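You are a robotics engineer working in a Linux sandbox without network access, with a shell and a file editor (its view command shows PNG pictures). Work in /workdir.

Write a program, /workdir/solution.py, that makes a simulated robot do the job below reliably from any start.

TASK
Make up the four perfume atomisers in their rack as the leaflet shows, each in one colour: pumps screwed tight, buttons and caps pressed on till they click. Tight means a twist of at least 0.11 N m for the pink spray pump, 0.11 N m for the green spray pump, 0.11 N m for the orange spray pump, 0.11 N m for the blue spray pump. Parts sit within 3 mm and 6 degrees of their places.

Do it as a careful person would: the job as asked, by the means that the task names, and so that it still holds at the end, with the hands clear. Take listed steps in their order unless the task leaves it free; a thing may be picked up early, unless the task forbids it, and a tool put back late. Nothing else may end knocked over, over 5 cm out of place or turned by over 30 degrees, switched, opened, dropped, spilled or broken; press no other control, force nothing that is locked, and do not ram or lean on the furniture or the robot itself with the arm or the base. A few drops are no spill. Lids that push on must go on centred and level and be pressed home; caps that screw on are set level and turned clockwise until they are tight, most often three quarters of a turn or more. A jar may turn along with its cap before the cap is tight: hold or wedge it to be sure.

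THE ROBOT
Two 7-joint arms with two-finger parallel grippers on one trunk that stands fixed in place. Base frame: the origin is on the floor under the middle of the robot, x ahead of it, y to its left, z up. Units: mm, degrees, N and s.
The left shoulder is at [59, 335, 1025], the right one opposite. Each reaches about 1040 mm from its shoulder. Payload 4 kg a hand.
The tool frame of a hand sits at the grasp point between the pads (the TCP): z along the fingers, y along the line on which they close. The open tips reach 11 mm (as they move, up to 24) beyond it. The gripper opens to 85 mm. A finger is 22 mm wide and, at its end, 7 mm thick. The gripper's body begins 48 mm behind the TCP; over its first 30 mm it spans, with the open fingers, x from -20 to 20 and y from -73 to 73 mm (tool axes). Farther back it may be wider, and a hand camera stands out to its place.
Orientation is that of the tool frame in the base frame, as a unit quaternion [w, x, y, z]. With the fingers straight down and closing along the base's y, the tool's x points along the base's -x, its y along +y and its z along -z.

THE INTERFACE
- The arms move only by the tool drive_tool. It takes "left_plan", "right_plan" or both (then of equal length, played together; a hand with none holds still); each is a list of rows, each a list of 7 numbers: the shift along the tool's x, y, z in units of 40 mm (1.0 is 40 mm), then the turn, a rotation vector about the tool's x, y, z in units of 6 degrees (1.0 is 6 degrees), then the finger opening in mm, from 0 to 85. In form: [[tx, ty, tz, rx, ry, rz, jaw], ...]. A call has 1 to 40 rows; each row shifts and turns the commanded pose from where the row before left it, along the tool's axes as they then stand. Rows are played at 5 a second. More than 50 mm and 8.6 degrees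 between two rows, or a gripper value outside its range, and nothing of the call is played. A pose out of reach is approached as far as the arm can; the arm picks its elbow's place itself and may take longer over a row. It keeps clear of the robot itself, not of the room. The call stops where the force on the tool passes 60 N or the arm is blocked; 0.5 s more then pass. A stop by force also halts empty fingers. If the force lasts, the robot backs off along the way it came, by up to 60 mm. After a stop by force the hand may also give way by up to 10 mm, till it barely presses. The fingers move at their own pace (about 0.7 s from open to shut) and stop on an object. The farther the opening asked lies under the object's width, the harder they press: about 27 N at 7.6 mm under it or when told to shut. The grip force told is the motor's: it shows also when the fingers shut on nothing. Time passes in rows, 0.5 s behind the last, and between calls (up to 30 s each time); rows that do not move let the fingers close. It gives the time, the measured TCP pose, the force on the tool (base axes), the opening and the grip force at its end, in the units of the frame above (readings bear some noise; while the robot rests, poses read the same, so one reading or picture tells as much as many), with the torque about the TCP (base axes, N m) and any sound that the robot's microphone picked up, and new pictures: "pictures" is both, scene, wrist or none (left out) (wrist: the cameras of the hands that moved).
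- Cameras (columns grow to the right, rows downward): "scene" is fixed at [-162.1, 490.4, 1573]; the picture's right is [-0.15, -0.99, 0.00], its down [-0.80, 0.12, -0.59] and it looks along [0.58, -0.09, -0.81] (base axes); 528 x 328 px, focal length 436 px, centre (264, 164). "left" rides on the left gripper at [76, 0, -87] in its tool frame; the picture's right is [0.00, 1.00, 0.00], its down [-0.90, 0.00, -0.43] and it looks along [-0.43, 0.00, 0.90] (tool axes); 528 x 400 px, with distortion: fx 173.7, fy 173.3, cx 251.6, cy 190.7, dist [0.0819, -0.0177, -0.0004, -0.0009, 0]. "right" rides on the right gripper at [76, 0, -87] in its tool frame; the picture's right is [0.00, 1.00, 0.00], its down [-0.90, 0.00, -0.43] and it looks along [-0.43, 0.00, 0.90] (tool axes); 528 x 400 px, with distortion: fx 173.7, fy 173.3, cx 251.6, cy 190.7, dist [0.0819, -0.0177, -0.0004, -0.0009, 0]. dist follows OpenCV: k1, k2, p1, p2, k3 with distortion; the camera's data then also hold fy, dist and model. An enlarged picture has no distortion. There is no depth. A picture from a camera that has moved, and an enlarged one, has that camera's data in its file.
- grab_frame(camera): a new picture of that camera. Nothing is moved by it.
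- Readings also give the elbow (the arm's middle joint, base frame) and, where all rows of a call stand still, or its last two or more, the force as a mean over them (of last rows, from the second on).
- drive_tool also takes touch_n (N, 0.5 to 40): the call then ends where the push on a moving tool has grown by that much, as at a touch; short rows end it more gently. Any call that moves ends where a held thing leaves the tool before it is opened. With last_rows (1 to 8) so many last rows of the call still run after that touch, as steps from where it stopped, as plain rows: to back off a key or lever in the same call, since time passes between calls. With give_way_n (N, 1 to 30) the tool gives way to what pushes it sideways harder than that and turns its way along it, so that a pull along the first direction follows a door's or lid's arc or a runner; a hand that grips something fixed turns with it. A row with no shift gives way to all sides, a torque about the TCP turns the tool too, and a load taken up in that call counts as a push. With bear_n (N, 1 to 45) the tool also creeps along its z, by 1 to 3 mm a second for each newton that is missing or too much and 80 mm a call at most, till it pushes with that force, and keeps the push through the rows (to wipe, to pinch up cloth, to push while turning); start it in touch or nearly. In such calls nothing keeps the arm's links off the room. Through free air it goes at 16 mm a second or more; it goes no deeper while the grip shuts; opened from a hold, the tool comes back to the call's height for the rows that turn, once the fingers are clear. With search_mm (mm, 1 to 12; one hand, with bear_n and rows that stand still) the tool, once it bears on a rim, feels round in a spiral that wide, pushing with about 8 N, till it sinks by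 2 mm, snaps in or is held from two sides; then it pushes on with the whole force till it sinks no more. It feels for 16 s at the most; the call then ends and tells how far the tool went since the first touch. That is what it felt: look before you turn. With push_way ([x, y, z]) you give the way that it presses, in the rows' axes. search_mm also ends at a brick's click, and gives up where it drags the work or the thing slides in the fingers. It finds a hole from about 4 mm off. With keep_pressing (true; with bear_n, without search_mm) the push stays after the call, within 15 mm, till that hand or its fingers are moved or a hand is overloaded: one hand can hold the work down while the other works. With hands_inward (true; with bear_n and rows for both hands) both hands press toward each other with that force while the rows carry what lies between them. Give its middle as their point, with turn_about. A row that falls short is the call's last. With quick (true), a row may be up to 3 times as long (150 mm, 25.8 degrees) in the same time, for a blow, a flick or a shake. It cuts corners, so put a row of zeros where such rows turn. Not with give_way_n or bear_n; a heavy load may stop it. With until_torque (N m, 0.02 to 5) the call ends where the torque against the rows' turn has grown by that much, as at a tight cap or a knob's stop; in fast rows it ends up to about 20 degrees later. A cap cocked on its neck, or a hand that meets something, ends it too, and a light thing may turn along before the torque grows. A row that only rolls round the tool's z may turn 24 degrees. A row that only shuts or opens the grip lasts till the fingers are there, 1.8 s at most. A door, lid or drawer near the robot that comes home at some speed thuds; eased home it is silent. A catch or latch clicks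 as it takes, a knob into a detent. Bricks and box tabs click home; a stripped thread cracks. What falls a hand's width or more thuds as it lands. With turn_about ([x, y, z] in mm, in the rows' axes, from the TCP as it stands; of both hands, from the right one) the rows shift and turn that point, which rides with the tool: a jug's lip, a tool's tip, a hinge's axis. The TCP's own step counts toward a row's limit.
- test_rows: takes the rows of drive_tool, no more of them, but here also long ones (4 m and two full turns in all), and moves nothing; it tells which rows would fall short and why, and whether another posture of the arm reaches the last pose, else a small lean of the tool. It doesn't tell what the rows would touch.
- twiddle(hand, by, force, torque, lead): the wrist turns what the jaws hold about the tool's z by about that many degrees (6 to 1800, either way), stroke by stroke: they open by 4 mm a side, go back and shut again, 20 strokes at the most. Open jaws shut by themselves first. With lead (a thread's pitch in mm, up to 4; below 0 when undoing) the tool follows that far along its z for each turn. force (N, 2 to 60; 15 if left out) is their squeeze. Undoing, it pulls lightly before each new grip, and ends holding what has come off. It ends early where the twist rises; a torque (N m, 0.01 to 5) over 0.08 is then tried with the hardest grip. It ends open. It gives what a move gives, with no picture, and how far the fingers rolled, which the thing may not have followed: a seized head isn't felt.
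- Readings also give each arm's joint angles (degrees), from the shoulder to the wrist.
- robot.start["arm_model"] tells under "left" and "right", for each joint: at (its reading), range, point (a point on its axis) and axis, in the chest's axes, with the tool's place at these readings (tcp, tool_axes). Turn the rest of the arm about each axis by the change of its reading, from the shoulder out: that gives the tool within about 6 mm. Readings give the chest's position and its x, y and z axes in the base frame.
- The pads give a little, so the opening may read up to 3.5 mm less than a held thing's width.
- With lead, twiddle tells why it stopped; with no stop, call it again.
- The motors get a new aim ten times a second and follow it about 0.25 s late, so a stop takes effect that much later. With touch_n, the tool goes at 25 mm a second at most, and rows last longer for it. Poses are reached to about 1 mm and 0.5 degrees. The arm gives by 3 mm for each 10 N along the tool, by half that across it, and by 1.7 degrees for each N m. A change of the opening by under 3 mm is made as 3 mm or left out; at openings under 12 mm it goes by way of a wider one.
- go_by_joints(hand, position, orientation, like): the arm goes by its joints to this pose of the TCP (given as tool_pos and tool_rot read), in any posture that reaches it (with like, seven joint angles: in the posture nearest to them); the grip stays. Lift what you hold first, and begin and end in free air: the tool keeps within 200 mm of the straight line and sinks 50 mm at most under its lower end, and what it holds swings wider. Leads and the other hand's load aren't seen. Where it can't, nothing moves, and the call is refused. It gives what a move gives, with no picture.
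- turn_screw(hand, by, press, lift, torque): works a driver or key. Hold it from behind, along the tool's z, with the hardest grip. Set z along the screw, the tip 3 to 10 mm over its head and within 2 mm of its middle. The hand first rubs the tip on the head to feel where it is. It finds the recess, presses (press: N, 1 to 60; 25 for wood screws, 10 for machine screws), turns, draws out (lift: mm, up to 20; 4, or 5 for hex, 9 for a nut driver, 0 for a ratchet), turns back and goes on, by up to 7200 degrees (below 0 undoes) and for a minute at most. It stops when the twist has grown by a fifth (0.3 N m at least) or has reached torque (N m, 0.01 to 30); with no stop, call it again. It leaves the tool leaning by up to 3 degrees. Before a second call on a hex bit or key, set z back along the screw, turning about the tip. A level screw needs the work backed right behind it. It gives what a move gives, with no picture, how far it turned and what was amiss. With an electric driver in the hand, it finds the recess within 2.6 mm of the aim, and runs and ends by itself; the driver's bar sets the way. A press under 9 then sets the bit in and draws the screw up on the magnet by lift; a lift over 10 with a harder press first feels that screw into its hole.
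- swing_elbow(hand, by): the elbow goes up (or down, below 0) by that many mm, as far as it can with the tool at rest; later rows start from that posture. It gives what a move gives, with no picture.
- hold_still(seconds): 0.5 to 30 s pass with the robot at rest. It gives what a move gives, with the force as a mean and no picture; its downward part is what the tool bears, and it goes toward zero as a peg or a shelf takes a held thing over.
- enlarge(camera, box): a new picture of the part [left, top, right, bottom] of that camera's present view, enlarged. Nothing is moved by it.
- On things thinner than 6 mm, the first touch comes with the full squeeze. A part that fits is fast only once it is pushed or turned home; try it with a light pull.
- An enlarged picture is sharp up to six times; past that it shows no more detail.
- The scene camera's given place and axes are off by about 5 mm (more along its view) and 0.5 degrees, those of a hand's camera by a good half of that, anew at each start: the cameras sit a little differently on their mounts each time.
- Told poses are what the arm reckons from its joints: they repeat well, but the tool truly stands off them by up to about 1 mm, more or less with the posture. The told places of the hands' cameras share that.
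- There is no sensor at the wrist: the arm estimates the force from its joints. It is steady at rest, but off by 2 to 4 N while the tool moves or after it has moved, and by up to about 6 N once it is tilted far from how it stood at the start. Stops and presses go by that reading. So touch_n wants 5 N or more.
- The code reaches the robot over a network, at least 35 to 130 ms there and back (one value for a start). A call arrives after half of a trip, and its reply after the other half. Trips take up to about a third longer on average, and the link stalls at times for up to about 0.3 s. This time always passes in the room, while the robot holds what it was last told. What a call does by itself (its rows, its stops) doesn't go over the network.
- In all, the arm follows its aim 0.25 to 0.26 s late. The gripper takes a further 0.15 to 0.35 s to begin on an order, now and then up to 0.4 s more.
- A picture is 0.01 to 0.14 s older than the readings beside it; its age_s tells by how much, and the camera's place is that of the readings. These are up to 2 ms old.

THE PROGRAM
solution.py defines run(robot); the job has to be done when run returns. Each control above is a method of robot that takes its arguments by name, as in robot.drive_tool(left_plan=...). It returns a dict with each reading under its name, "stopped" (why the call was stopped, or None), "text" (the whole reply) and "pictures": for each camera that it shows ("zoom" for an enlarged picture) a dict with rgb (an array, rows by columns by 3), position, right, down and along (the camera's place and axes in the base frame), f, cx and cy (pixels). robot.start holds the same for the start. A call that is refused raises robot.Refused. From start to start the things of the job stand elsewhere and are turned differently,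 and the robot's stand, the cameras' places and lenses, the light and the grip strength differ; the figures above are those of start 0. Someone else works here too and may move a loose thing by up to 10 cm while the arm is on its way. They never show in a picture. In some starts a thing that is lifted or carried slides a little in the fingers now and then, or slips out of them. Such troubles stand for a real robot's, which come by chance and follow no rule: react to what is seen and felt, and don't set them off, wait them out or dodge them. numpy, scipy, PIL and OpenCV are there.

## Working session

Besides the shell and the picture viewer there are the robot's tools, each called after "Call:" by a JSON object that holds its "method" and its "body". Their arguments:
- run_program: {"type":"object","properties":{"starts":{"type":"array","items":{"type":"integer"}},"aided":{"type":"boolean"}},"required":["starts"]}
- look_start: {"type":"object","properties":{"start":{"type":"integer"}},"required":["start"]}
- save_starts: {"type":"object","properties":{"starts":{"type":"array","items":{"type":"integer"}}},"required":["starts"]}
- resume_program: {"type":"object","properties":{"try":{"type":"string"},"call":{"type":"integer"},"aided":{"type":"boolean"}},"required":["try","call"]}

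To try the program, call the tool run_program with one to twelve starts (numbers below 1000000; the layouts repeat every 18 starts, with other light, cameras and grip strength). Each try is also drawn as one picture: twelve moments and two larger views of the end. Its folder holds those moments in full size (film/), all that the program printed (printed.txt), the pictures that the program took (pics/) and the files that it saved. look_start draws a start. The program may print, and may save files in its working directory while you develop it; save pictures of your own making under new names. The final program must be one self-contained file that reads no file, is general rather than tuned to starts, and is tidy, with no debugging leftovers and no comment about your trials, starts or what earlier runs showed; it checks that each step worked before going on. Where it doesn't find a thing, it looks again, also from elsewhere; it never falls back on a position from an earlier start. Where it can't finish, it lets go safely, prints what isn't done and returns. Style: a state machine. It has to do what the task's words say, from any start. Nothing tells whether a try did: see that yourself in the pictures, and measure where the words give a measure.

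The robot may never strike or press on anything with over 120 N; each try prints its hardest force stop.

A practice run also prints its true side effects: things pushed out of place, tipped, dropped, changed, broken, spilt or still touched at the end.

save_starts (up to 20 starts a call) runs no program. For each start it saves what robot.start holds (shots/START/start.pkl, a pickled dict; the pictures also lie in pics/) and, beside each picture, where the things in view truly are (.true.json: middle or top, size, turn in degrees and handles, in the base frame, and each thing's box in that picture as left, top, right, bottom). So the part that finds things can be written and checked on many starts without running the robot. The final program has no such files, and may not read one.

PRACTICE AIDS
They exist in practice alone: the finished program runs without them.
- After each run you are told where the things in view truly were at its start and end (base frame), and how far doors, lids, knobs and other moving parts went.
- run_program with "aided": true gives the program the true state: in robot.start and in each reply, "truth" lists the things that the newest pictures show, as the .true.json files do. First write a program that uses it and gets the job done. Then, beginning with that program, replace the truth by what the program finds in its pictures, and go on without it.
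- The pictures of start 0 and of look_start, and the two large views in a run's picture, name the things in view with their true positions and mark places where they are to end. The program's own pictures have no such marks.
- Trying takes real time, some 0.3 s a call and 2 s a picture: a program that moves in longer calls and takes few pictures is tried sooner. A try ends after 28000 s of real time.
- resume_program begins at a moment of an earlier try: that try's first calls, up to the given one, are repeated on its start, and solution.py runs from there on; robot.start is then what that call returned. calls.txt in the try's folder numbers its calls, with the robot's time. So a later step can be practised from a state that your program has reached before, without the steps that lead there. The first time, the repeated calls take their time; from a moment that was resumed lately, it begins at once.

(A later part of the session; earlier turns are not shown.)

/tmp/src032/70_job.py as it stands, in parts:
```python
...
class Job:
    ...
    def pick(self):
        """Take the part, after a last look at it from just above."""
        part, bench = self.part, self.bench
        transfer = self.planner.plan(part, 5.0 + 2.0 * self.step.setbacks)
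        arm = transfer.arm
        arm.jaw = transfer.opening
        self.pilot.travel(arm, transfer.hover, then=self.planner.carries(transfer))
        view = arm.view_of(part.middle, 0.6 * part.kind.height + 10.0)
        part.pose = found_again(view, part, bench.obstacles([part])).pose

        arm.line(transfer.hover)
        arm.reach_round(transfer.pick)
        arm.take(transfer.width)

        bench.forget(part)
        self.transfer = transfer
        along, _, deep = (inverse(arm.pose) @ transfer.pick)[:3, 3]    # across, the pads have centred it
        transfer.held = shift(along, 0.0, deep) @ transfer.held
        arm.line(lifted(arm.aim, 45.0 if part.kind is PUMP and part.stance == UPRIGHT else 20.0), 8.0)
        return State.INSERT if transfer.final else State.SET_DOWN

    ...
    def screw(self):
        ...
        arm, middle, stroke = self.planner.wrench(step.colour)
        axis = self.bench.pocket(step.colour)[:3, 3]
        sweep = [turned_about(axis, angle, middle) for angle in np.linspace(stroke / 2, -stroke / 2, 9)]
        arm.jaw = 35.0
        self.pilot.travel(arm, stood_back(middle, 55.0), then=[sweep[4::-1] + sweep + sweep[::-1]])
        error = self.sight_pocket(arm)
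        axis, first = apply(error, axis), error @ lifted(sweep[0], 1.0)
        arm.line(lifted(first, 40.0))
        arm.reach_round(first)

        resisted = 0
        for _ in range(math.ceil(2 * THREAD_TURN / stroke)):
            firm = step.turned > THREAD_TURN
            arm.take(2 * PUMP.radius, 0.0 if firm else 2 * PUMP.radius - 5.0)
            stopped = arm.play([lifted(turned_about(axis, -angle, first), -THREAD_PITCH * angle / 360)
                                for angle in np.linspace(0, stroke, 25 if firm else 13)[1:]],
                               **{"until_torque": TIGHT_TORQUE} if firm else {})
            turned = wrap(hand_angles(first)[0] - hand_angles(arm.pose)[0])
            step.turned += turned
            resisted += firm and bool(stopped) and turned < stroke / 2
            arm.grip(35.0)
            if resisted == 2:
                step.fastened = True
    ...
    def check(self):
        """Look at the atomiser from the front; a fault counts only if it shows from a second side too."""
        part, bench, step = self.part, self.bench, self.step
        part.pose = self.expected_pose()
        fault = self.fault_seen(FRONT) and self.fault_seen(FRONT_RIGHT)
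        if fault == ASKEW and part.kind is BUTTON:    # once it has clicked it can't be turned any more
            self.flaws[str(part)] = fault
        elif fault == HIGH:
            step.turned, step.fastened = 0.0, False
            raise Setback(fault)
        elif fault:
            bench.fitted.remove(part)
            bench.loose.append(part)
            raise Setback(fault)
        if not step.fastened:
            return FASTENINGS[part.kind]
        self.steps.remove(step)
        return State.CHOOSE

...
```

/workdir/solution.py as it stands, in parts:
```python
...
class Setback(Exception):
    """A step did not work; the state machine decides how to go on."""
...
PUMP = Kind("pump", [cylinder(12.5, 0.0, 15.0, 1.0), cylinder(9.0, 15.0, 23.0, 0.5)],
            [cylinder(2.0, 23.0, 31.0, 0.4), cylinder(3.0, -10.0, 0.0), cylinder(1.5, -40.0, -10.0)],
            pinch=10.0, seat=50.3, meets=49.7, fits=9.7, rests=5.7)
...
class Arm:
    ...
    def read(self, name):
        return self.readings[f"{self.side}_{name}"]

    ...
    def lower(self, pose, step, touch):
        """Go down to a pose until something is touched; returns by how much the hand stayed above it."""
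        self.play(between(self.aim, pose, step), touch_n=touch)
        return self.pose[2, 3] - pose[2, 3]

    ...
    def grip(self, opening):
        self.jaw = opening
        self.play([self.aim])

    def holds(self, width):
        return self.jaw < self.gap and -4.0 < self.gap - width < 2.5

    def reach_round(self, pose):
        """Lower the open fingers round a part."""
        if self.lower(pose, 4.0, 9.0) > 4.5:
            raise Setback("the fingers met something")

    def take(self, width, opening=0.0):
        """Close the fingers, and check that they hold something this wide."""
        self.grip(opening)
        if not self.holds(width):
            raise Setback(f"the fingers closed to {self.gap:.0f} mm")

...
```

```bash
cd /workdir; cp /tmp/src028/50_find.py /tmp/src028/70_job.py src/; python3 - <<'E'
p='src/70_job.py'; s=open(p).read()
def rep(a,b):
    global s
    assert s.count(a)==1,a
    s=s.replace(a,b)
rep('''        if arm.lower(transfer.pick, 4.0, 9.0) > 4.5:
            raise Setback("the fingers met something")
        arm.grip(0.0)
        if not arm.holds(transfer.width):
            raise Setback(f"the fingers closed to {arm.gap:.0f} mm")
''','''        arm.reach_round(transfer.pick)
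        arm.take(transfer.width)
''')
rep('''        if arm.lower(first, 4.0, 9.0) > 4.5:
            raise Setback("the fingers met something")
''','''        arm.reach_round(first)
''')
rep('''            arm.grip(0.0 if firm else 2 * PUMP.radius - 5.0)
            if not arm.holds(2 * PUMP.radius):
                raise Setback(f"the fingers closed to {arm.gap:.0f} mm")
''','''            arm.take(2 * PUMP.radius, 0.0 if firm else 2 * PUMP.radius - 5.0)
''')
rep('''# on the stem it can't be turned any more''','''# once it has clicked it can't be turned any more''')
open(p,'w').write(s)
E
bash dev/build.sh; diff runs/028_start112/solution.py solution.py; grep -n -i "open(\|truth\|debug\|todo\|pickle\|start [0-9]\|trial" solution.py; python3 dev/mock.py 3 | grep -v "^BT" | cut -c1-100; rm -rf /tmp/src033; cp -r src /tmp/src033
```

```text
539a540,550
>     def reach_round(self, pose):
>         """Lower the open fingers round a part."""
>         if self.lower(pose, 4.0, 9.0) > 4.5:
>             raise Setback("the fingers met something")
> 
>     def take(self, width, opening=0.0):
>         """Close the fingers, and check that they hold something this wide."""
>         self.grip(opening)
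>         if not self.holds(width):
>             raise Setback(f"the fingers closed to {self.gap:.0f} mm")
> 
1808,1812c1819,1820
<         if arm.lower(transfer.pick, 4.0, 9.0) > 4.5:
<             raise Setback("the fingers met something")
<         arm.grip(0.0)
<         if not arm.holds(transfer.width):
<             raise Setback(f"the fingers closed to {arm.gap:.0f} mm")
---
>         arm.reach_round(transfer.pick)
>         arm.take(transfer.width)
1939,1940c1947
<         if arm.lower(first, 4.0, 9.0) > 4.5:
<             raise Setback("the fingers met something")
---
>         arm.reach_round(first)
1945,1947c1952
<             arm.grip(0.0 if firm else 2 * PUMP.radius - 5.0)
<             if not arm.holds(2 * PUMP.radius):
<                 raise Setback(f"the fingers closed to {arm.gap:.0f} mm")
---
>             arm.take(2 * PUMP.radius, 0.0 if firm else 2 * PUMP.radius - 5.0)
2008c2013
<         if fault == ASKEW and part.kind is BUTTON:    # on the stem it can't be turned any more
---
>         if fault == ASKEW and part.kind is BUTTON:    # once it has clicked it can't be turned any more
All four atomisers are made up.
3 t 1232 cpu 23 margin 9.5 ('face pink button', 'left', array([-27.,  27.,  34., 142., -17.,  -4., -
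```

Call:
{"method": "run_program", "body": {"starts": [136,137,138,139,140,141,142,143,144,145,146,147]}}

```text
start 136: the program ran to its end; ended at 1273 s after 685 calls; force stops 0; side effects: none; picture: runs/033_start136/film.png
truly, at the start (base frame, mm): pink perfume vial middle [592.0, -224.0, 788.0], turned 32.0 degrees; green perfume vial middle [453.0, -363.0, 788.0], turned 66.0 degrees; orange perfume vial middle [376.0, -450.0, 788.0], turned -31.0 degrees; blue perfume vial middle [537.0, -364.0, 788.0], turned -146.0 degrees; pink spray pump middle [335.0, -664.0, 798.0], turned -135.0 degrees; pink spray button middle [390.0, -381.0, 763.0], turned -40.0 degrees; pink atomiser cap middle [567.0, -551.0, 771.0], turned -119.0 degrees; green spray pump middle [257.0, -742.0, 798.0], turned -135.0 degrees; green spray button middle [527.0, -587.0, 763.0], turned 72.0 degrees; green atomiser cap middle [351.0, -732.0, 771.0], turned -128.0 degrees; orange spray pump middle [374.0, -625.0, 798.0], turned -135.0 degrees; orange spray button middle [464.0, -448.0, 763.0], turned 29.0 degrees; orange atomiser cap middle [327.0, -515.0, 771.0], turned -107.0 degrees; blue spray pump middle [296.0, -703.0, 798.0], turned -135.0 degrees; blue spray button middle [470.0, -411.0, 763.0], turned -69.0 degrees; blue atomiser cap middle [190.0, -670.0, 771.0], turned -90.0 degrees
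truly, at the end (base frame, mm): pink perfume vial middle [581.0, -445.0, 798.0], turned -135.0 degrees; green perfume vial middle [535.0, -490.0, 798.0], turned -136.0 degrees; orange perfume vial middle [490.0, -535.0, 798.0], turned -135.0 degrees; blue perfume vial middle [444.0, -580.0, 798.0], turned -136.0 degrees; pink spray pump middle [581.0, -445.0, 814.0], turned -103.0 degrees; pink spray button middle [581.0, -445.0, 849.0], turned -133.0 degrees; pink atomiser cap middle [581.0, -445.0, 847.0], turned -101.0 degrees; green spray pump middle [535.0, -490.0, 814.0], turned -93.0 degrees; green spray button middle [535.0, -490.0, 849.0], turned -135.0 degrees; green atomiser cap middle [535.0, -490.0, 847.0], turned -87.0 degrees; orange spray pump middle [490.0, -535.0, 814.0], turned -115.0 degrees; orange spray button middle [490.0, -535.0, 849.0], turned -135.0 degrees; orange atomiser cap middle [490.0, -535.0, 847.0], turned -28.0 degrees; blue spray pump middle [444.0, -580.0, 814.0], turned -109.0 degrees; blue atomiser cap middle [444.0, -580.0, 847.0], turned -48.0 degrees; atomiser rack middle [506.0, -507.0, 772.0], turned -135.0 degrees
pink vial, INSERT: the right arm was stopped: stopped in row 6 (right hand): the held thing left the tool; the commanded pose is now the measured one
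All four atomisers are made up.

start 137: the program ran to its end; ended at 1394 s after 760 calls; force stops 0; side effects: none; picture: runs/033_start137/film.png
truly, at the start (base frame, mm): pink perfume vial middle [577.0, 77.0, 788.0], turned -169.0 degrees; green perfume vial middle [749.0, 168.0, 788.0], turned -179.0 degrees; orange perfume vial middle [642.0, 383.0, 754.0], turned 68.0 degrees; blue perfume vial middle [582.0, 133.0, 788.0], turned -74.0 degrees; pink spray pump middle [706.0, -283.0, 798.0], turned -90.0 degrees; pink atomiser cap middle [617.0, -14.0, 771.0], turned 108.0 degrees; green spray pump middle [706.0, -393.0, 798.0], turned -90.0 degrees; green atomiser cap middle [624.0, -75.0, 771.0], turned 165.0 degrees; orange spray pump middle [706.0, -228.0, 798.0], turned -90.0 degrees; orange spray button middle [602.0, 194.0, 763.0], turned 150.0 degrees; orange atomiser cap middle [588.0, -403.0, 771.0], turned 93.0 degrees; blue spray pump middle [706.0, -338.0, 798.0], turned -90.0 degrees; blue spray button middle [760.0, 240.0, 763.0], turned -73.0 degrees; blue atomiser cap middle [562.0, -155.0, 771.0], turned 42.0 degrees; atomiser work board middle [686.0, -50.0, 771.0], turned -90.0 degrees; atomiser rack middle [716.0, -50.0, 772.0], turned -90.0 degrees
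truly, at the end (base frame, mm): pink perfume vial middle [725.0, 46.0, 798.0], turned -91.0 degrees; green perfume vial middle [725.0, -18.0, 798.0], turned -90.0 degrees; orange perfume vial middle [725.0, -83.0, 798.0], turned -90.0 degrees; blue perfume vial middle [725.0, -147.0, 798.0], turned -90.0 degrees; pink spray pump middle [725.0, 46.0, 814.0], turned -61.0 degrees; pink atomiser cap middle [725.0, 46.0, 847.0], turned 108.0 degrees; green spray pump middle [725.0, -18.0, 814.0], turned -65.0 degrees; green atomiser cap middle [725.0, -18.0, 847.0], turned 161.0 degrees; orange spray pump middle [725.0, -83.0, 814.0], turned -85.0 degrees; orange spray button middle [725.0, -83.0, 849.0], turned -89.0 degrees; orange atomiser cap middle [725.0, -83.0, 847.0], turned 128.0 degrees; blue spray pump middle [725.0, -147.0, 814.0], turned -75.0 degrees; blue spray button middle [725.0, -147.0, 849.0], turned -90.0 degrees; blue atomiser cap middle [725.0, -147.0, 847.0], turned 43.0 degrees; purple pyjama shorts middle [840.0, 536.0, 773.0], its own corners (two of the hem, then the upper outer ends) [[794.0, 546.0, 741.0], [803.0, 417.0, 741.0], [907.0, 418.0, 746.0], [933.0, 566.0, 742.0]], the middle of its top edge [860.0, 460.0, 741.0], 18% lying open
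orange button, PICK: it is no longer where it was
All four atomisers are made up.

start 138: the program ran to its end; ended at 1405 s after 764 calls; force stops 0; side effects: none; picture: runs/033_start138/film.png
truly, at the start (base frame, mm): pink perfume vial middle [556.0, 328.0, 754.0], turned -68.0 degrees; green perfume vial middle [736.0, 237.0, 788.0], turned 130.0 degrees; orange perfume vial middle [561.0, 38.0, 788.0], turned -159.0 degrees; blue perfume vial middle [587.0, -27.0, 788.0], turned 6.0 degrees; pink spray pump middle [706.0, -333.0, 798.0], turned -90.0 degrees; pink spray button middle [552.0, 126.0, 763.0], turned -54.0 degrees; pink atomiser cap middle [646.0, -65.0, 771.0], turned -34.0 degrees; green spray pump middle [706.0, -443.0, 798.0], turned -90.0 degrees; green spray button middle [543.0, -175.0, 763.0], turned -132.0 degrees; green atomiser cap middle [634.0, -177.0, 771.0], turned -122.0 degrees; orange spray pump middle [706.0, -278.0, 798.0], turned -90.0 degrees; orange spray button middle [558.0, 183.0, 763.0], turned -84.0 degrees; orange atomiser cap middle [799.0, -369.0, 771.0], turned -127.0 degrees; blue spray pump middle [706.0, -388.0, 798.0], turned -90.0 degrees; blue spray button middle [705.0, 88.0, 763.0], turned -76.0 degrees; blue atomiser cap middle [562.0, -102.0, 771.0], turned 69.0 degrees
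truly, at the end (base frame, mm): pink perfume vial middle [726.0, -5.0, 798.0], turned -91.0 degrees; green perfume vial middle [725.0, -69.0, 798.0], turned -91.0 degrees; orange perfume vial middle [725.0, -132.0, 798.0], turned -90.0 degrees; blue perfume vial middle [724.0, -196.0, 798.0], turned -91.0 degrees; pink spray pump middle [726.0, -5.0, 814.0], turned -65.0 degrees; pink spray button middle [726.0, -5.0, 849.0], turned -92.0 degrees; pink atomiser cap middle [726.0, -5.0, 847.0], turned -8.0 degrees; green spray pump middle [725.0, -69.0, 814.0], turned -54.0 degrees; green spray button middle [725.0, -69.0, 849.0], turned -91.0 degrees; green atomiser cap middle [725.0, -69.0, 847.0], turned -117.0 degrees; orange spray pump middle [725.0, -132.0, 814.0], turned -73.0 degrees; orange spray button middle [725.0, -132.0, 849.0], turned -90.0 degrees; orange atomiser cap middle [725.0, -132.0, 847.0], turned -110.0 degrees; blue spray pump middle [724.0, -196.0, 814.0], turned -88.0 degrees; blue spray button middle [724.0, -196.0, 849.0], turned -90.0 degrees; blue atomiser cap middle [724.0, -196.0, 847.0], turned 50.0 degrees
pink vial, INSERT: it has slid in the fingers
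pink button, PICK: it is no longer where it was
All four atomisers are made up.

start 139: the program ran to its end; ended at 1289 s after 701 calls; force stops 0; side effects: none; picture: runs/033_start139/film.png
truly, at the start (base frame, mm): pink perfume vial middle [660.0, 345.0, 788.0], turned 86.0 degrees; green perfume vial middle [591.0, 395.0, 788.0], turned 130.0 degrees; orange perfume vial middle [645.0, 95.0, 788.0], turned 140.0 degrees; blue perfume vial middle [581.0, 141.0, 788.0], turned 98.0 degrees; pink spray pump middle [706.0, -133.0, 798.0], turned -90.0 degrees; pink spray button middle [654.0, -12.0, 763.0], turned 55.0 degrees; pink atomiser cap middle [754.0, -279.0, 753.0], turned 142.0 degrees; green spray pump middle [706.0, -243.0, 798.0], turned -90.0 degrees; green spray button middle [791.0, 346.0, 763.0], turned 10.0 degrees; green atomiser cap middle [588.0, 203.0, 771.0], turned -153.0 degrees; orange spray pump middle [706.0, -78.0, 798.0], turned -90.0 degrees; orange spray button middle [756.0, 378.0, 763.0], turned 13.0 degrees; orange atomiser cap middle [568.0, 2.0, 771.0], turned -133.0 degrees; blue spray pump middle [706.0, -188.0, 798.0], turned -90.0 degrees; blue spray button middle [631.0, 477.0, 745.0], turned 16.0 degrees; blue atomiser cap middle [570.0, -234.0, 771.0], turned 135.0 degrees
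truly, at the end (base frame, mm): pink perfume vial middle [725.0, 196.0, 798.0], turned -91.0 degrees; green perfume vial middle [725.0, 131.0, 798.0], turned -91.0 degrees; orange perfume vial middle [724.0, 68.0, 798.0], turned -91.0 degrees; blue perfume vial middle [723.0, 4.0, 798.0], turned -91.0 degrees; pink spray pump middle [725.0, 196.0, 814.0], turned -68.0 degrees; pink spray button middle [725.0, 196.0, 849.0], turned -90.0 degrees; pink atomiser cap middle [725.0, 196.0, 847.0], turned 90.0 degrees; green spray button middle [725.0, 131.0, 849.0], turned -90.0 degrees; green atomiser cap middle [725.0, 131.0, 847.0], turned -155.0 degrees; orange spray pump middle [724.0, 68.0, 814.0], turned -74.0 degrees; orange spray button middle [724.0, 68.0, 849.0], turned -89.0 degrees; orange atomiser cap middle [724.0, 68.0, 847.0], turned -125.0 degrees; blue spray pump middle [723.0, 4.0, 814.0], turned -79.0 degrees; blue spray button middle [723.0, 4.0, 849.0], turned -90.0 degrees; blue atomiser cap middle [723.0, 4.0, 847.0], turned 146.0 degrees
All four atomisers are made up.

start 140: the program ran to its end; ended at 1255 s after 711 calls; force stops 0; side effects: none; picture: runs/033_start140/film.png
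truly, at the start (base frame, mm): pink perfume vial middle [789.0, 109.0, 788.0], turned 22.0 degrees; green perfume vial middle [743.0, 254.0, 788.0], turned 9.0 degrees; orange perfume vial middle [724.0, 133.0, 788.0], turned -140.0 degrees; blue perfume vial middle [737.0, 201.0, 788.0], turned -149.0 degrees; pink spray pump middle [706.0, -333.0, 798.0], turned -90.0 degrees; pink spray button middle [651.0, -123.0, 763.0], turned -16.0 degrees; pink atomiser cap middle [622.0, -60.0, 771.0], turned -178.0 degrees; green spray pump middle [706.0, -443.0, 798.0], turned -90.0 degrees; green spray button middle [660.0, 278.0, 745.0], turned 71.0 degrees; green atomiser cap middle [634.0, -371.0, 771.0], turned 116.0 degrees; orange spray pump middle [706.0, -278.0, 798.0], turned -90.0 degrees; orange spray button middle [583.0, 5.0, 763.0], turned -29.0 degrees; orange atomiser cap middle [796.0, -342.0, 771.0], turned -72.0 degrees; blue spray pump middle [706.0, -388.0, 798.0], turned -90.0 degrees; blue spray button middle [580.0, 79.0, 763.0], turned 130.0 degrees; blue atomiser cap middle [573.0, -264.0, 771.0], turned 14.0 degrees
truly, at the end (base frame, mm): pink perfume vial middle [725.0, -4.0, 798.0], turned -91.0 degrees; green perfume vial middle [725.0, -69.0, 798.0], turned -92.0 degrees; orange perfume vial middle [724.0, -132.0, 798.0], turned -91.0 degrees; blue perfume vial middle [724.0, -196.0, 798.0], turned -91.0 degrees; pink spray pump middle [725.0, -4.0, 814.0], turned -64.0 degrees; pink atomiser cap middle [725.0, -4.0, 847.0], turned 177.0 degrees; green spray pump middle [725.0, -69.0, 814.0], turned -54.0 degrees; green atomiser cap middle [725.0, -69.0, 847.0], turned 137.0 degrees; orange spray pump middle [724.0, -132.0,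 814.0], turned -73.0 degrees; orange spray button middle [724.0, -132.0, 849.0], turned -90.0 degrees; orange atomiser cap middle [724.0, -132.0, 847.0], turned -55.0 degrees; blue spray pump middle [724.0, -196.0, 814.0], turned -79.0 degrees; blue spray button middle [724.0, -196.0, 849.0], turned -91.0 degrees; blue atomiser cap middle [724.0, -196.0, 847.0], turned 25.0 degrees; purple pyjama shorts middle [840.0, 486.0, 773.0], its own corners (two of the hem, then the upper outer ends) [[794.0, 496.0, 741.0], [803.0, 367.0, 741.0], [907.0, 368.0, 746.0], [933.0, 516.0, 742.0]], the middle of its top edge [860.0, 410.0, 741.0], 18% lying open
All four atomisers are made up.

start 141: the program ran to its end; ended at 1403 s after 767 calls; force stops 0; side effects: none; picture: runs/033_start141/film.png
truly, at the start (base frame, mm): pink perfume vial middle [614.0, -1.0, 788.0], turned -109.0 degrees; green perfume vial middle [588.0, 291.0, 788.0], turned -139.0 degrees; orange perfume vial middle [643.0, -84.0, 788.0], turned -97.0 degrees; blue perfume vial middle [755.0, 245.0, 788.0], turned 121.0 degrees; pink spray pump middle [706.0, -233.0, 798.0], turned -90.0 degrees; pink spray button middle [668.0, 240.0, 763.0], turned -90.0 degrees; pink atomiser cap middle [784.0, -328.0, 771.0], turned 112.0 degrees; green spray pump middle [706.0, -343.0, 798.0], turned -90.0 degrees; green spray button middle [569.0, 223.0, 763.0], turned 80.0 degrees; green atomiser cap middle [569.0, -80.0, 771.0], turned 160.0 degrees; orange spray pump middle [706.0, -178.0, 798.0], turned -90.0 degrees; orange spray button middle [606.0, 353.0, 763.0], turned -24.0 degrees; orange atomiser cap middle [610.0, -413.0, 753.0], turned 139.0 degrees; blue spray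 pump middle [706.0, -288.0, 798.0], turned -90.0 degrees; blue spray button middle [607.0, 227.0, 763.0], turned 17.0 degrees; blue atomiser cap middle [630.0, -245.0, 771.0], turned 122.0 degrees
truly, at the end (base frame, mm): pink perfume vial middle [725.0, 96.0, 798.0], turned -91.0 degrees; green perfume vial middle [725.0, 31.0, 798.0], turned -91.0 degrees; orange perfume vial middle [724.0, -32.0, 798.0], turned -91.0 degrees; blue perfume vial middle [723.0, -97.0, 798.0], turned -91.0 degrees; pink spray pump middle [725.0, 96.0, 814.0], turned -75.0 degrees; pink spray button middle [725.0, 96.0, 849.0], turned -91.0 degrees; pink atomiser cap middle [725.0, 96.0, 847.0], turned 143.0 degrees; green spray pump middle [725.0, 31.0, 814.0], turned -62.0 degrees; green spray button middle [725.0, 31.0, 849.0], turned -89.0 degrees; green atomiser cap middle [725.0, 31.0, 847.0], turned -178.0 degrees; orange spray pump middle [724.0, -32.0, 814.0], turned -84.0 degrees; orange spray button middle [724.0, -32.0, 849.0], turned -87.0 degrees; orange atomiser cap middle [724.0, -32.0, 847.0], turned -76.0 degrees; blue spray pump middle [723.0, -97.0, 814.0], turned -71.0 degrees; blue spray button middle [723.0, -97.0, 849.0], turned -90.0 degrees; blue atomiser cap middle [723.0, -97.0, 847.0], turned 128.0 degrees
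orange button, INSERT: the left arm was stopped: stopped in row 11 (left hand): the held thing left the tool; the commanded pose is now the measured one
All four atomisers are made up.

start 142: the program ran to its end; ended at 1314 s after 717 calls; force stops 0; side effects: none; picture: runs/033_start142/film.png
truly, at the start (base frame, mm): pink perfume vial middle [551.0, 192.0, 788.0], turned 101.0 degrees; green perfume vial middle [805.0, 57.0, 788.0], turned -92.0 degrees; orange perfume vial middle [754.0, 186.0, 788.0], turned -166.0 degrees; blue perfume vial middle [589.0, 120.0, 788.0], turned -129.0 degrees; pink spray pump middle [706.0, -333.0, 798.0], turned -90.0 degrees; pink spray button middle [559.0, 77.0, 763.0], turned 151.0 degrees; pink atomiser cap middle [637.0, -215.0, 771.0], turned 29.0 degrees; green spray pump middle [706.0, -443.0, 798.0], turned -90.0 degrees; green spray button middle [770.0, 146.0, 763.0], turned 141.0 degrees; green atomiser cap middle [641.0, 12.0, 771.0], turned 156.0 degrees; orange spray pump middle [706.0, -278.0, 798.0], turned -90.0 degrees; orange spray button middle [624.0, -28.0, 763.0], turned 102.0 degrees; orange atomiser cap middle [550.0, -187.0, 771.0], turned 148.0 degrees; blue spray pump middle [706.0, -388.0, 798.0], turned -90.0 degrees; blue spray button middle [576.0, 242.0, 763.0], turned 177.0 degrees; blue atomiser cap middle [588.0, -142.0, 771.0], turned 13.0 degrees
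truly, at the end (base frame, mm): pink perfume vial middle [726.0, -3.0, 798.0], turned -90.0 degrees; green perfume vial middle [725.0, -68.0, 798.0], turned -91.0 degrees; orange perfume vial middle [724.0, -131.0, 798.0], turned -91.0 degrees; blue perfume vial middle [724.0, -195.0, 798.0], turned -90.0 degrees; pink spray pump middle [726.0, -3.0, 814.0], turned -64.0 degrees; pink spray button middle [726.0, -3.0, 849.0], turned -90.0 degrees; pink atomiser cap middle [726.0, -3.0, 847.0], turned 39.0 degrees; green spray pump middle [725.0, -68.0, 814.0], turned -59.0 degrees; green spray button middle [725.0, -68.0, 849.0], turned -90.0 degrees; green atomiser cap middle [725.0, -68.0, 847.0], turned 148.0 degrees; orange spray pump middle [724.0, -131.0, 814.0], turned -74.0 degrees; orange spray button middle [724.0, -131.0, 849.0], turned -88.0 degrees; orange atomiser cap middle [724.0, -131.0, 847.0], turned 151.0 degrees; blue spray pump middle [724.0, -195.0, 814.0], turned -78.0 degrees; blue spray button middle [724.0, -195.0, 849.0], turned -90.0 degrees; blue atomiser cap middle [724.0, -195.0, 847.0], turned 9.0 degrees
All four atomisers are made up.

start 143: the program ran to its end; ended at 1124 s after 619 calls; force stops 0; side effects: none; picture: runs/033_start143/film.png
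truly, at the start (base frame, mm): pink perfume vial middle [565.0, -292.0, 788.0], turned -62.0 degrees; green perfume vial middle [750.0, -285.0, 788.0], turned 15.0 degrees; orange perfume vial middle [485.0, -297.0, 788.0], turned -177.0 degrees; blue perfume vial middle [775.0, -35.0, 754.0], turned -41.0 degrees; pink spray pump middle [405.0, -593.0, 798.0], turned -135.0 degrees; pink spray button middle [719.0, -217.0, 763.0], turned 26.0 degrees; pink atomiser cap middle [383.0, -517.0, 771.0], turned -158.0 degrees; green spray pump middle [328.0, -671.0, 798.0], turned -135.0 degrees; green spray button middle [627.0, -507.0, 763.0], turned -7.0 degrees; green atomiser cap middle [527.0, -347.0, 771.0], turned 20.0 degrees; orange spray pump middle [444.0, -554.0, 798.0], turned -135.0 degrees; orange atomiser cap middle [243.0, -577.0, 771.0], turned -160.0 degrees; blue spray pump middle [367.0, -632.0, 798.0], turned -135.0 degrees; blue spray button middle [662.0, -191.0, 763.0], turned 168.0 degrees; blue atomiser cap middle [388.0, -675.0, 771.0], turned -65.0 degrees; atomiser rack middle [577.0, -435.0, 772.0], turned -135.0 degrees
truly, at the end (base frame, mm): pink perfume vial middle [651.0, -374.0, 798.0], turned -136.0 degrees; green perfume vial middle [606.0, -419.0, 798.0], turned -135.0 degrees; orange perfume vial middle [560.0, -464.0, 798.0], turned -136.0 degrees; blue perfume vial middle [775.0, -35.0, 754.0], turned -41.0 degrees; pink spray pump middle [651.0, -374.0, 814.0], turned -110.0 degrees; pink spray button middle [651.0, -374.0, 849.0], turned -133.0 degrees; pink atomiser cap middle [651.0, -374.0, 847.0], turned -143.0 degrees; green spray pump middle [606.0, -419.0, 814.0], turned -90.0 degrees; green spray button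 middle [606.0, -419.0, 849.0], turned -133.0 degrees; green atomiser cap middle [606.0, -419.0, 847.0], turned 12.0 degrees; orange spray pump middle [560.0, -464.0, 814.0], turned -120.0 degrees; orange atomiser cap middle [560.0, -464.0, 847.0], turned -24.0 degrees; blue spray pump middle [367.0, -632.0, 798.0], turned -135.0 degrees; blue spray button middle [662.0, -191.0, 763.0], turned 168.0 degrees; blue atomiser cap middle [388.0, -675.0, 771.0], turned -65.0 degrees; atomiser rack middle [577.0, -436.0, 772.0], turned -136.0 degrees
green button, PICK: it is no longer where it was
Not done: the blue vial; it was not found.
Not done: the blue pump; it was not begun.
Not done: the blue button; it was not begun.
Not done: the blue cap; it was not begun.

start 144: the program ran to its end; ended at 1247 s after 714 calls; force stops 0; side effects: none; picture: runs/033_start144/film.png
truly, at the start (base frame, mm): pink perfume vial middle [362.0, 533.0, 788.0], turned 48.0 degrees; green perfume vial middle [151.0, 631.0, 788.0], turned 53.0 degrees; orange perfume vial middle [499.0, 302.0, 788.0], turned -168.0 degrees; blue perfume vial middle [396.0, 701.0, 788.0], turned 51.0 degrees; pink spray pump middle [664.0, 334.0, 798.0], turned -45.0 degrees; pink spray button middle [190.0, 601.0, 763.0], turned 147.0 degrees; pink atomiser cap middle [670.0, 408.0, 771.0], turned 91.0 degrees; green spray pump middle [742.0, 257.0, 798.0], turned -45.0 degrees; green spray button middle [476.0, 453.0, 763.0], turned -22.0 degrees; green atomiser cap middle [418.0, 402.0, 771.0], turned -92.0 degrees; orange spray pump middle [625.0, 373.0, 798.0], turned -45.0 degrees; orange spray button middle [336.0, 793.0, 763.0], turned 70.0 degrees; orange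 atomiser cap middle [489.0, 371.0, 771.0], turned -130.0 degrees; blue spray pump middle [703.0, 295.0, 798.0], turned -45.0 degrees; blue spray button middle [337.0, 678.0, 763.0], turned 0.0 degrees; blue atomiser cap middle [843.0, 255.0, 753.0], turned -23.0 degrees
truly, at the end (base frame, mm): pink perfume vial middle [446.0, 580.0, 798.0], turned -45.0 degrees; green perfume vial middle [490.0, 534.0, 798.0], turned -47.0 degrees; orange perfume vial middle [535.0, 488.0, 798.0], turned -47.0 degrees; blue perfume vial middle [580.0, 443.0, 798.0], turned -47.0 degrees; pink spray button middle [446.0, 580.0, 849.0], turned -45.0 degrees; pink atomiser cap middle [446.0, 580.0, 847.0], turned 94.0 degrees; green spray button middle [490.0, 534.0, 849.0], turned -46.0 degrees; green atomiser cap middle [490.0, 534.0, 847.0], turned -82.0 degrees; orange spray pump middle [535.0, 488.0, 814.0], turned -28.0 degrees; orange spray button middle [535.0, 488.0, 849.0], turned -45.0 degrees; orange atomiser cap middle [535.0, 488.0, 847.0], turned -112.0 degrees; blue spray pump middle [580.0, 443.0, 814.0], turned -33.0 degrees; blue spray button middle [580.0, 443.0, 849.0], turned -44.0 degrees; blue atomiser cap middle [580.0, 443.0, 847.0], turned 31.0 degrees; atomiser rack middle [507.0, 506.0, 772.0], turned -46.0 degrees; atomiser work board middle [485.0, 485.0, 771.0], turned -45.0 degrees
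All four atomisers are made up.

start 145: the program ran to its end; ended at 1309 s after 715 calls; force stops 0; side effects: none; picture: runs/033_start145/film.png
truly, at the start (base frame, mm): pink perfume vial middle [565.0, 176.0, 788.0], turned 121.0 degrees; green perfume vial middle [636.0, 12.0, 788.0], turned 62.0 degrees; orange perfume vial middle [551.0, -60.0, 788.0], turned 47.0 degrees; blue perfume vial middle [670.0, 191.0, 788.0], turned 89.0 degrees; pink spray pump middle [706.0, -333.0, 798.0], turned -90.0 degrees; pink spray button middle [774.0, -7.0, 763.0], turned 156.0 degrees; pink atomiser cap middle [560.0, -214.0, 771.0], turned -130.0 degrees; green spray pump middle [706.0, -443.0, 798.0], turned -90.0 degrees; green spray button middle [623.0, 236.0, 763.0], turned 175.0 degrees; green atomiser cap middle [755.0, -305.0, 771.0], turned 46.0 degrees; orange spray pump middle [706.0, -278.0, 798.0], turned -90.0 degrees; orange spray button middle [558.0, 240.0, 763.0], turned 33.0 degrees; orange atomiser cap middle [658.0, -414.0, 771.0], turned -179.0 degrees; blue spray pump middle [706.0, -388.0, 798.0], turned -90.0 degrees; blue spray button middle [551.0, -111.0, 763.0], turned -72.0 degrees; blue atomiser cap middle [606.0, -348.0, 771.0], turned 21.0 degrees
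truly, at the end (base frame, mm): pink perfume vial middle [725.0, -3.0, 798.0], turned -90.0 degrees; green perfume vial middle [725.0, -67.0, 798.0], turned -91.0 degrees; orange perfume vial middle [724.0, -131.0, 798.0], turned -92.0 degrees; blue perfume vial middle [723.0, -195.0, 798.0], turned -91.0 degrees; pink spray pump middle [725.0, -3.0, 814.0], turned -65.0 degrees; pink atomiser cap middle [725.0, -3.0, 847.0], turned -119.0 degrees; green spray pump middle [725.0, -67.0, 814.0], turned -78.0 degrees; green spray button middle [725.0, -67.0, 849.0], turned -96.0 degrees; green atomiser cap middle [725.0, -67.0, 847.0], turned 64.0 degrees; orange spray pump middle [724.0, -131.0, 814.0], turned -75.0 degrees; orange spray button middle [724.0, -131.0, 849.0], turned -89.0 degrees; orange atomiser cap middle [724.0, -131.0, 847.0], turned -148.0 degrees; blue spray pump middle [723.0, -195.0, 814.0], turned -80.0 degrees; blue spray button middle [723.0, -195.0, 849.0], turned -88.0 degrees; blue atomiser cap middle [723.0, -195.0, 847.0], turned 33.0 degrees; purple pyjama shorts middle [840.0, 486.0, 773.0], its own corners (two of the hem, then the upper outer ends) [[794.0, 496.0, 741.0], [803.0, 367.0, 741.0], [907.0, 368.0, 746.0], [933.0, 516.0, 742.0]], the middle of its top edge [860.0, 410.0, 741.0], 18% lying open
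All four atomisers are made up.

start 146: the program ran to its end; ended at 1181 s after 697 calls; force stops 0; side effects: none; picture: runs/033_start146/film.png
truly, at the start (base frame, mm): pink perfume vial middle [681.0, 224.0, 788.0], turned 176.0 degrees; green perfume vial middle [627.0, 84.0, 788.0], turned -96.0 degrees; orange perfume vial middle [576.0, 209.0, 788.0], turned 141.0 degrees; blue perfume vial middle [758.0, 164.0, 788.0], turned 170.0 degrees; pink spray pump middle [706.0, -283.0, 798.0], turned -90.0 degrees; pink spray button middle [550.0, 2.0, 763.0], turned -145.0 degrees; pink atomiser cap middle [548.0, -210.0, 771.0], turned 46.0 degrees; green spray pump middle [706.0, -393.0, 798.0], turned -90.0 degrees; green spray button middle [747.0, 218.0, 763.0], turned -179.0 degrees; green atomiser cap middle [609.0, -300.0, 771.0], turned -47.0 degrees; orange spray pump middle [706.0, -228.0, 798.0], turned -90.0 degrees; orange spray button middle [586.0, 122.0, 763.0], turned -112.0 degrees; orange atomiser cap middle [538.0, -306.0, 771.0], turned -17.0 degrees; blue spray pump middle [706.0, -338.0, 798.0], turned -90.0 degrees; blue spray button middle [617.0, -44.0, 763.0], turned -106.0 degrees; blue atomiser cap middle [798.0, -293.0, 771.0], turned 168.0 degrees
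truly, at the end (base frame, mm): pink perfume vial middle [726.0, 46.0, 798.0], turned -91.0 degrees; green perfume vial middle [725.0, -19.0, 798.0], turned -91.0 degrees; orange perfume vial middle [724.0, -83.0, 798.0], turned -90.0 degrees; blue perfume vial middle [724.0, -146.0, 798.0], turned -91.0 degrees; pink spray pump middle [726.0, 46.0, 814.0], turned -61.0 degrees; pink spray button middle [726.0, 46.0, 849.0], turned -89.0 degrees; pink atomiser cap middle [726.0, 46.0, 847.0], turned 61.0 degrees; green spray pump middle [725.0, -19.0, 814.0], turned -65.0 degrees; green spray button middle [725.0, -19.0, 849.0], turned -91.0 degrees; green atomiser cap middle [725.0, -19.0, 847.0], turned -21.0 degrees; orange spray pump middle [724.0, -83.0, 814.0], turned -84.0 degrees; orange spray button middle [724.0, -83.0, 849.0], turned -92.0 degrees; orange atomiser cap middle [724.0, -83.0, 847.0], turned 4.0 degrees; blue spray pump middle [724.0, -146.0, 814.0], turned -74.0 degrees; blue spray button middle [724.0, -146.0, 849.0], turned -90.0 degrees; blue atomiser cap middle [724.0, -146.0, 847.0], turned -176.0 degrees
All four atomisers are made up.

start 147: the program ran to its end; ended at 1396 s after 733 calls; force stops 0; side effects: none; picture: runs/033_start147/film.png
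truly, at the start (base frame, mm): pink perfume vial middle [337.0, 820.0, 788.0], turned 107.0 degrees; green perfume vial middle [272.0, 935.0, 754.0], turned 44.0 degrees; orange perfume vial middle [382.0, 571.0, 788.0], turned 67.0 degrees; blue perfume vial middle [225.0, 611.0, 788.0], turned -102.0 degrees; pink spray pump middle [664.0, 405.0, 798.0], turned -45.0 degrees; pink spray button middle [165.0, 750.0, 763.0], turned -133.0 degrees; pink atomiser cap middle [719.0, 196.0, 753.0], turned 115.0 degrees; green spray pump middle [742.0, 327.0, 798.0], turned -45.0 degrees; green spray button middle [344.0, 649.0, 763.0], turned -36.0 degrees; green atomiser cap middle [451.0, 492.0, 771.0], turned 179.0 degrees; orange spray pump middle [625.0, 444.0, 798.0], turned -45.0 degrees; orange spray button middle [378.0, 621.0, 763.0], turned 127.0 degrees; orange atomiser cap middle [622.0, 581.0, 771.0], turned 91.0 degrees; blue spray pump middle [703.0, 366.0, 798.0], turned -45.0 degrees; blue spray button middle [351.0, 718.0, 763.0], turned 117.0 degrees; blue atomiser cap middle [774.0, 381.0, 771.0], turned -9.0 degrees
truly, at the end (base frame, mm): pink perfume vial middle [445.0, 651.0, 798.0], turned -47.0 degrees; green perfume vial middle [490.0, 605.0, 798.0], turned -47.0 degrees; orange perfume vial middle [535.0, 559.0, 798.0], turned -46.0 degrees; blue perfume vial middle [580.0, 514.0, 798.0], turned -47.0 degrees; pink spray pump middle [445.0, 651.0, 814.0], turned -6.0 degrees; pink spray button middle [445.0, 651.0, 849.0], turned -45.0 degrees; pink atomiser cap middle [445.0, 651.0, 847.0], turned -140.0 degrees; green spray pump middle [490.0, 605.0, 814.0], turned -14.0 degrees; green spray button middle [490.0, 605.0, 849.0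], turned -44.0 degrees; green atomiser cap middle [490.0, 605.0, 847.0], turned -178.0 degrees; orange spray pump middle [535.0, 559.0, 814.0], turned -35.0 degrees; orange spray button middle [535.0, 559.0, 849.0], turned -43.0 degrees; orange atomiser cap middle [535.0, 559.0, 847.0], turned 88.0 degrees; blue spray pump middle [580.0, 514.0, 814.0], turned -27.0 degrees; blue spray button middle [580.0, 514.0, 849.0], turned -44.0 degrees; blue atomiser cap middle [580.0, 514.0, 847.0], turned -5.0 degrees
All four atomisers are made up.
```

```bash
cd /workdir; ls; ls runs | tail -20; cat runs/033_start143/printed.txt | head -50; cat runs/033_start143/calls.txt | head -60
```

```text
__pycache__
dev
old
pics
runs
shots
solution.py
src
start0
032_start128
032_start129
032_start130
032_start131
032_start132
032_start133
032_start134
032_start135
033_start136
033_start137
033_start138
033_start139
033_start140
033_start141
033_start142
033_start143
033_start144
033_start145
033_start146
033_start147
green button, PICK: it is no longer where it was
Not done: the blue vial; it was not found.
Not done: the blue pump; it was not begun.
Not done: the blue button; it was not begun.
Not done: the blue cap; it was not begun.
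1 0.1 s enlarge
2 0.1 s enlarge
3 6.2 s drive_tool
4 12.2 s drive_tool
5 12.2 s enlarge
6 15.1 s drive_tool
7 15.1 s enlarge
8 17.1 s drive_tool
9 17.1 s enlarge
10 19.5 s drive_tool
11 19.6 s enlarge
12 23.2 s drive_tool
13 23.3 s enlarge
14 27.1 s drive_tool
15 27.1 s enlarge
16 31.3 s drive_tool
17 31.3 s enlarge
18 36.0 s drive_tool
19 36.0 s enlarge
20 36.5 s enlarge
21 39.7 s drive_tool
22 39.8 s enlarge
23 42.5 s drive_tool
24 42.6 s enlarge
25 43.5 s drive_tool
26 46.2 s drive_tool
27 48.1 s drive_tool
28 49.3 s drive_tool
29 53.0 s drive_tool
30 53.1 s enlarge
31 53.2 s enlarge
32 56.6 s drive_tool
33 57.3 s drive_tool
34 58.1 s drive_tool
35 60.9 s drive_tool
36 62.0 s drive_tool
37 63.2 s drive_tool
38 65.7 s drive_tool
39 65.8 s enlarge
40 68.4 s drive_tool
41 68.5 s enlarge
42 68.8 s enlarge
43 71.4 s drive_tool
44 71.5 s enlarge
45 74.3 s drive_tool
46 74.3 s enlarge
47 77.4 s drive_tool
48 77.4 s enlarge
49 78.3 s drive_tool
50 81.1 s drive_tool
51 82.9 s drive_tool
52 84.1 s drive_tool
53 89.9 s drive_tool
54 89.9 s enlarge
55 90.0 s enlarge
56 93.4 s drive_tool
57 94.2 s drive_tool
58 94.9 s drive_tool
59 97.7 s drive_tool
60 99.0 s drive_tool
```

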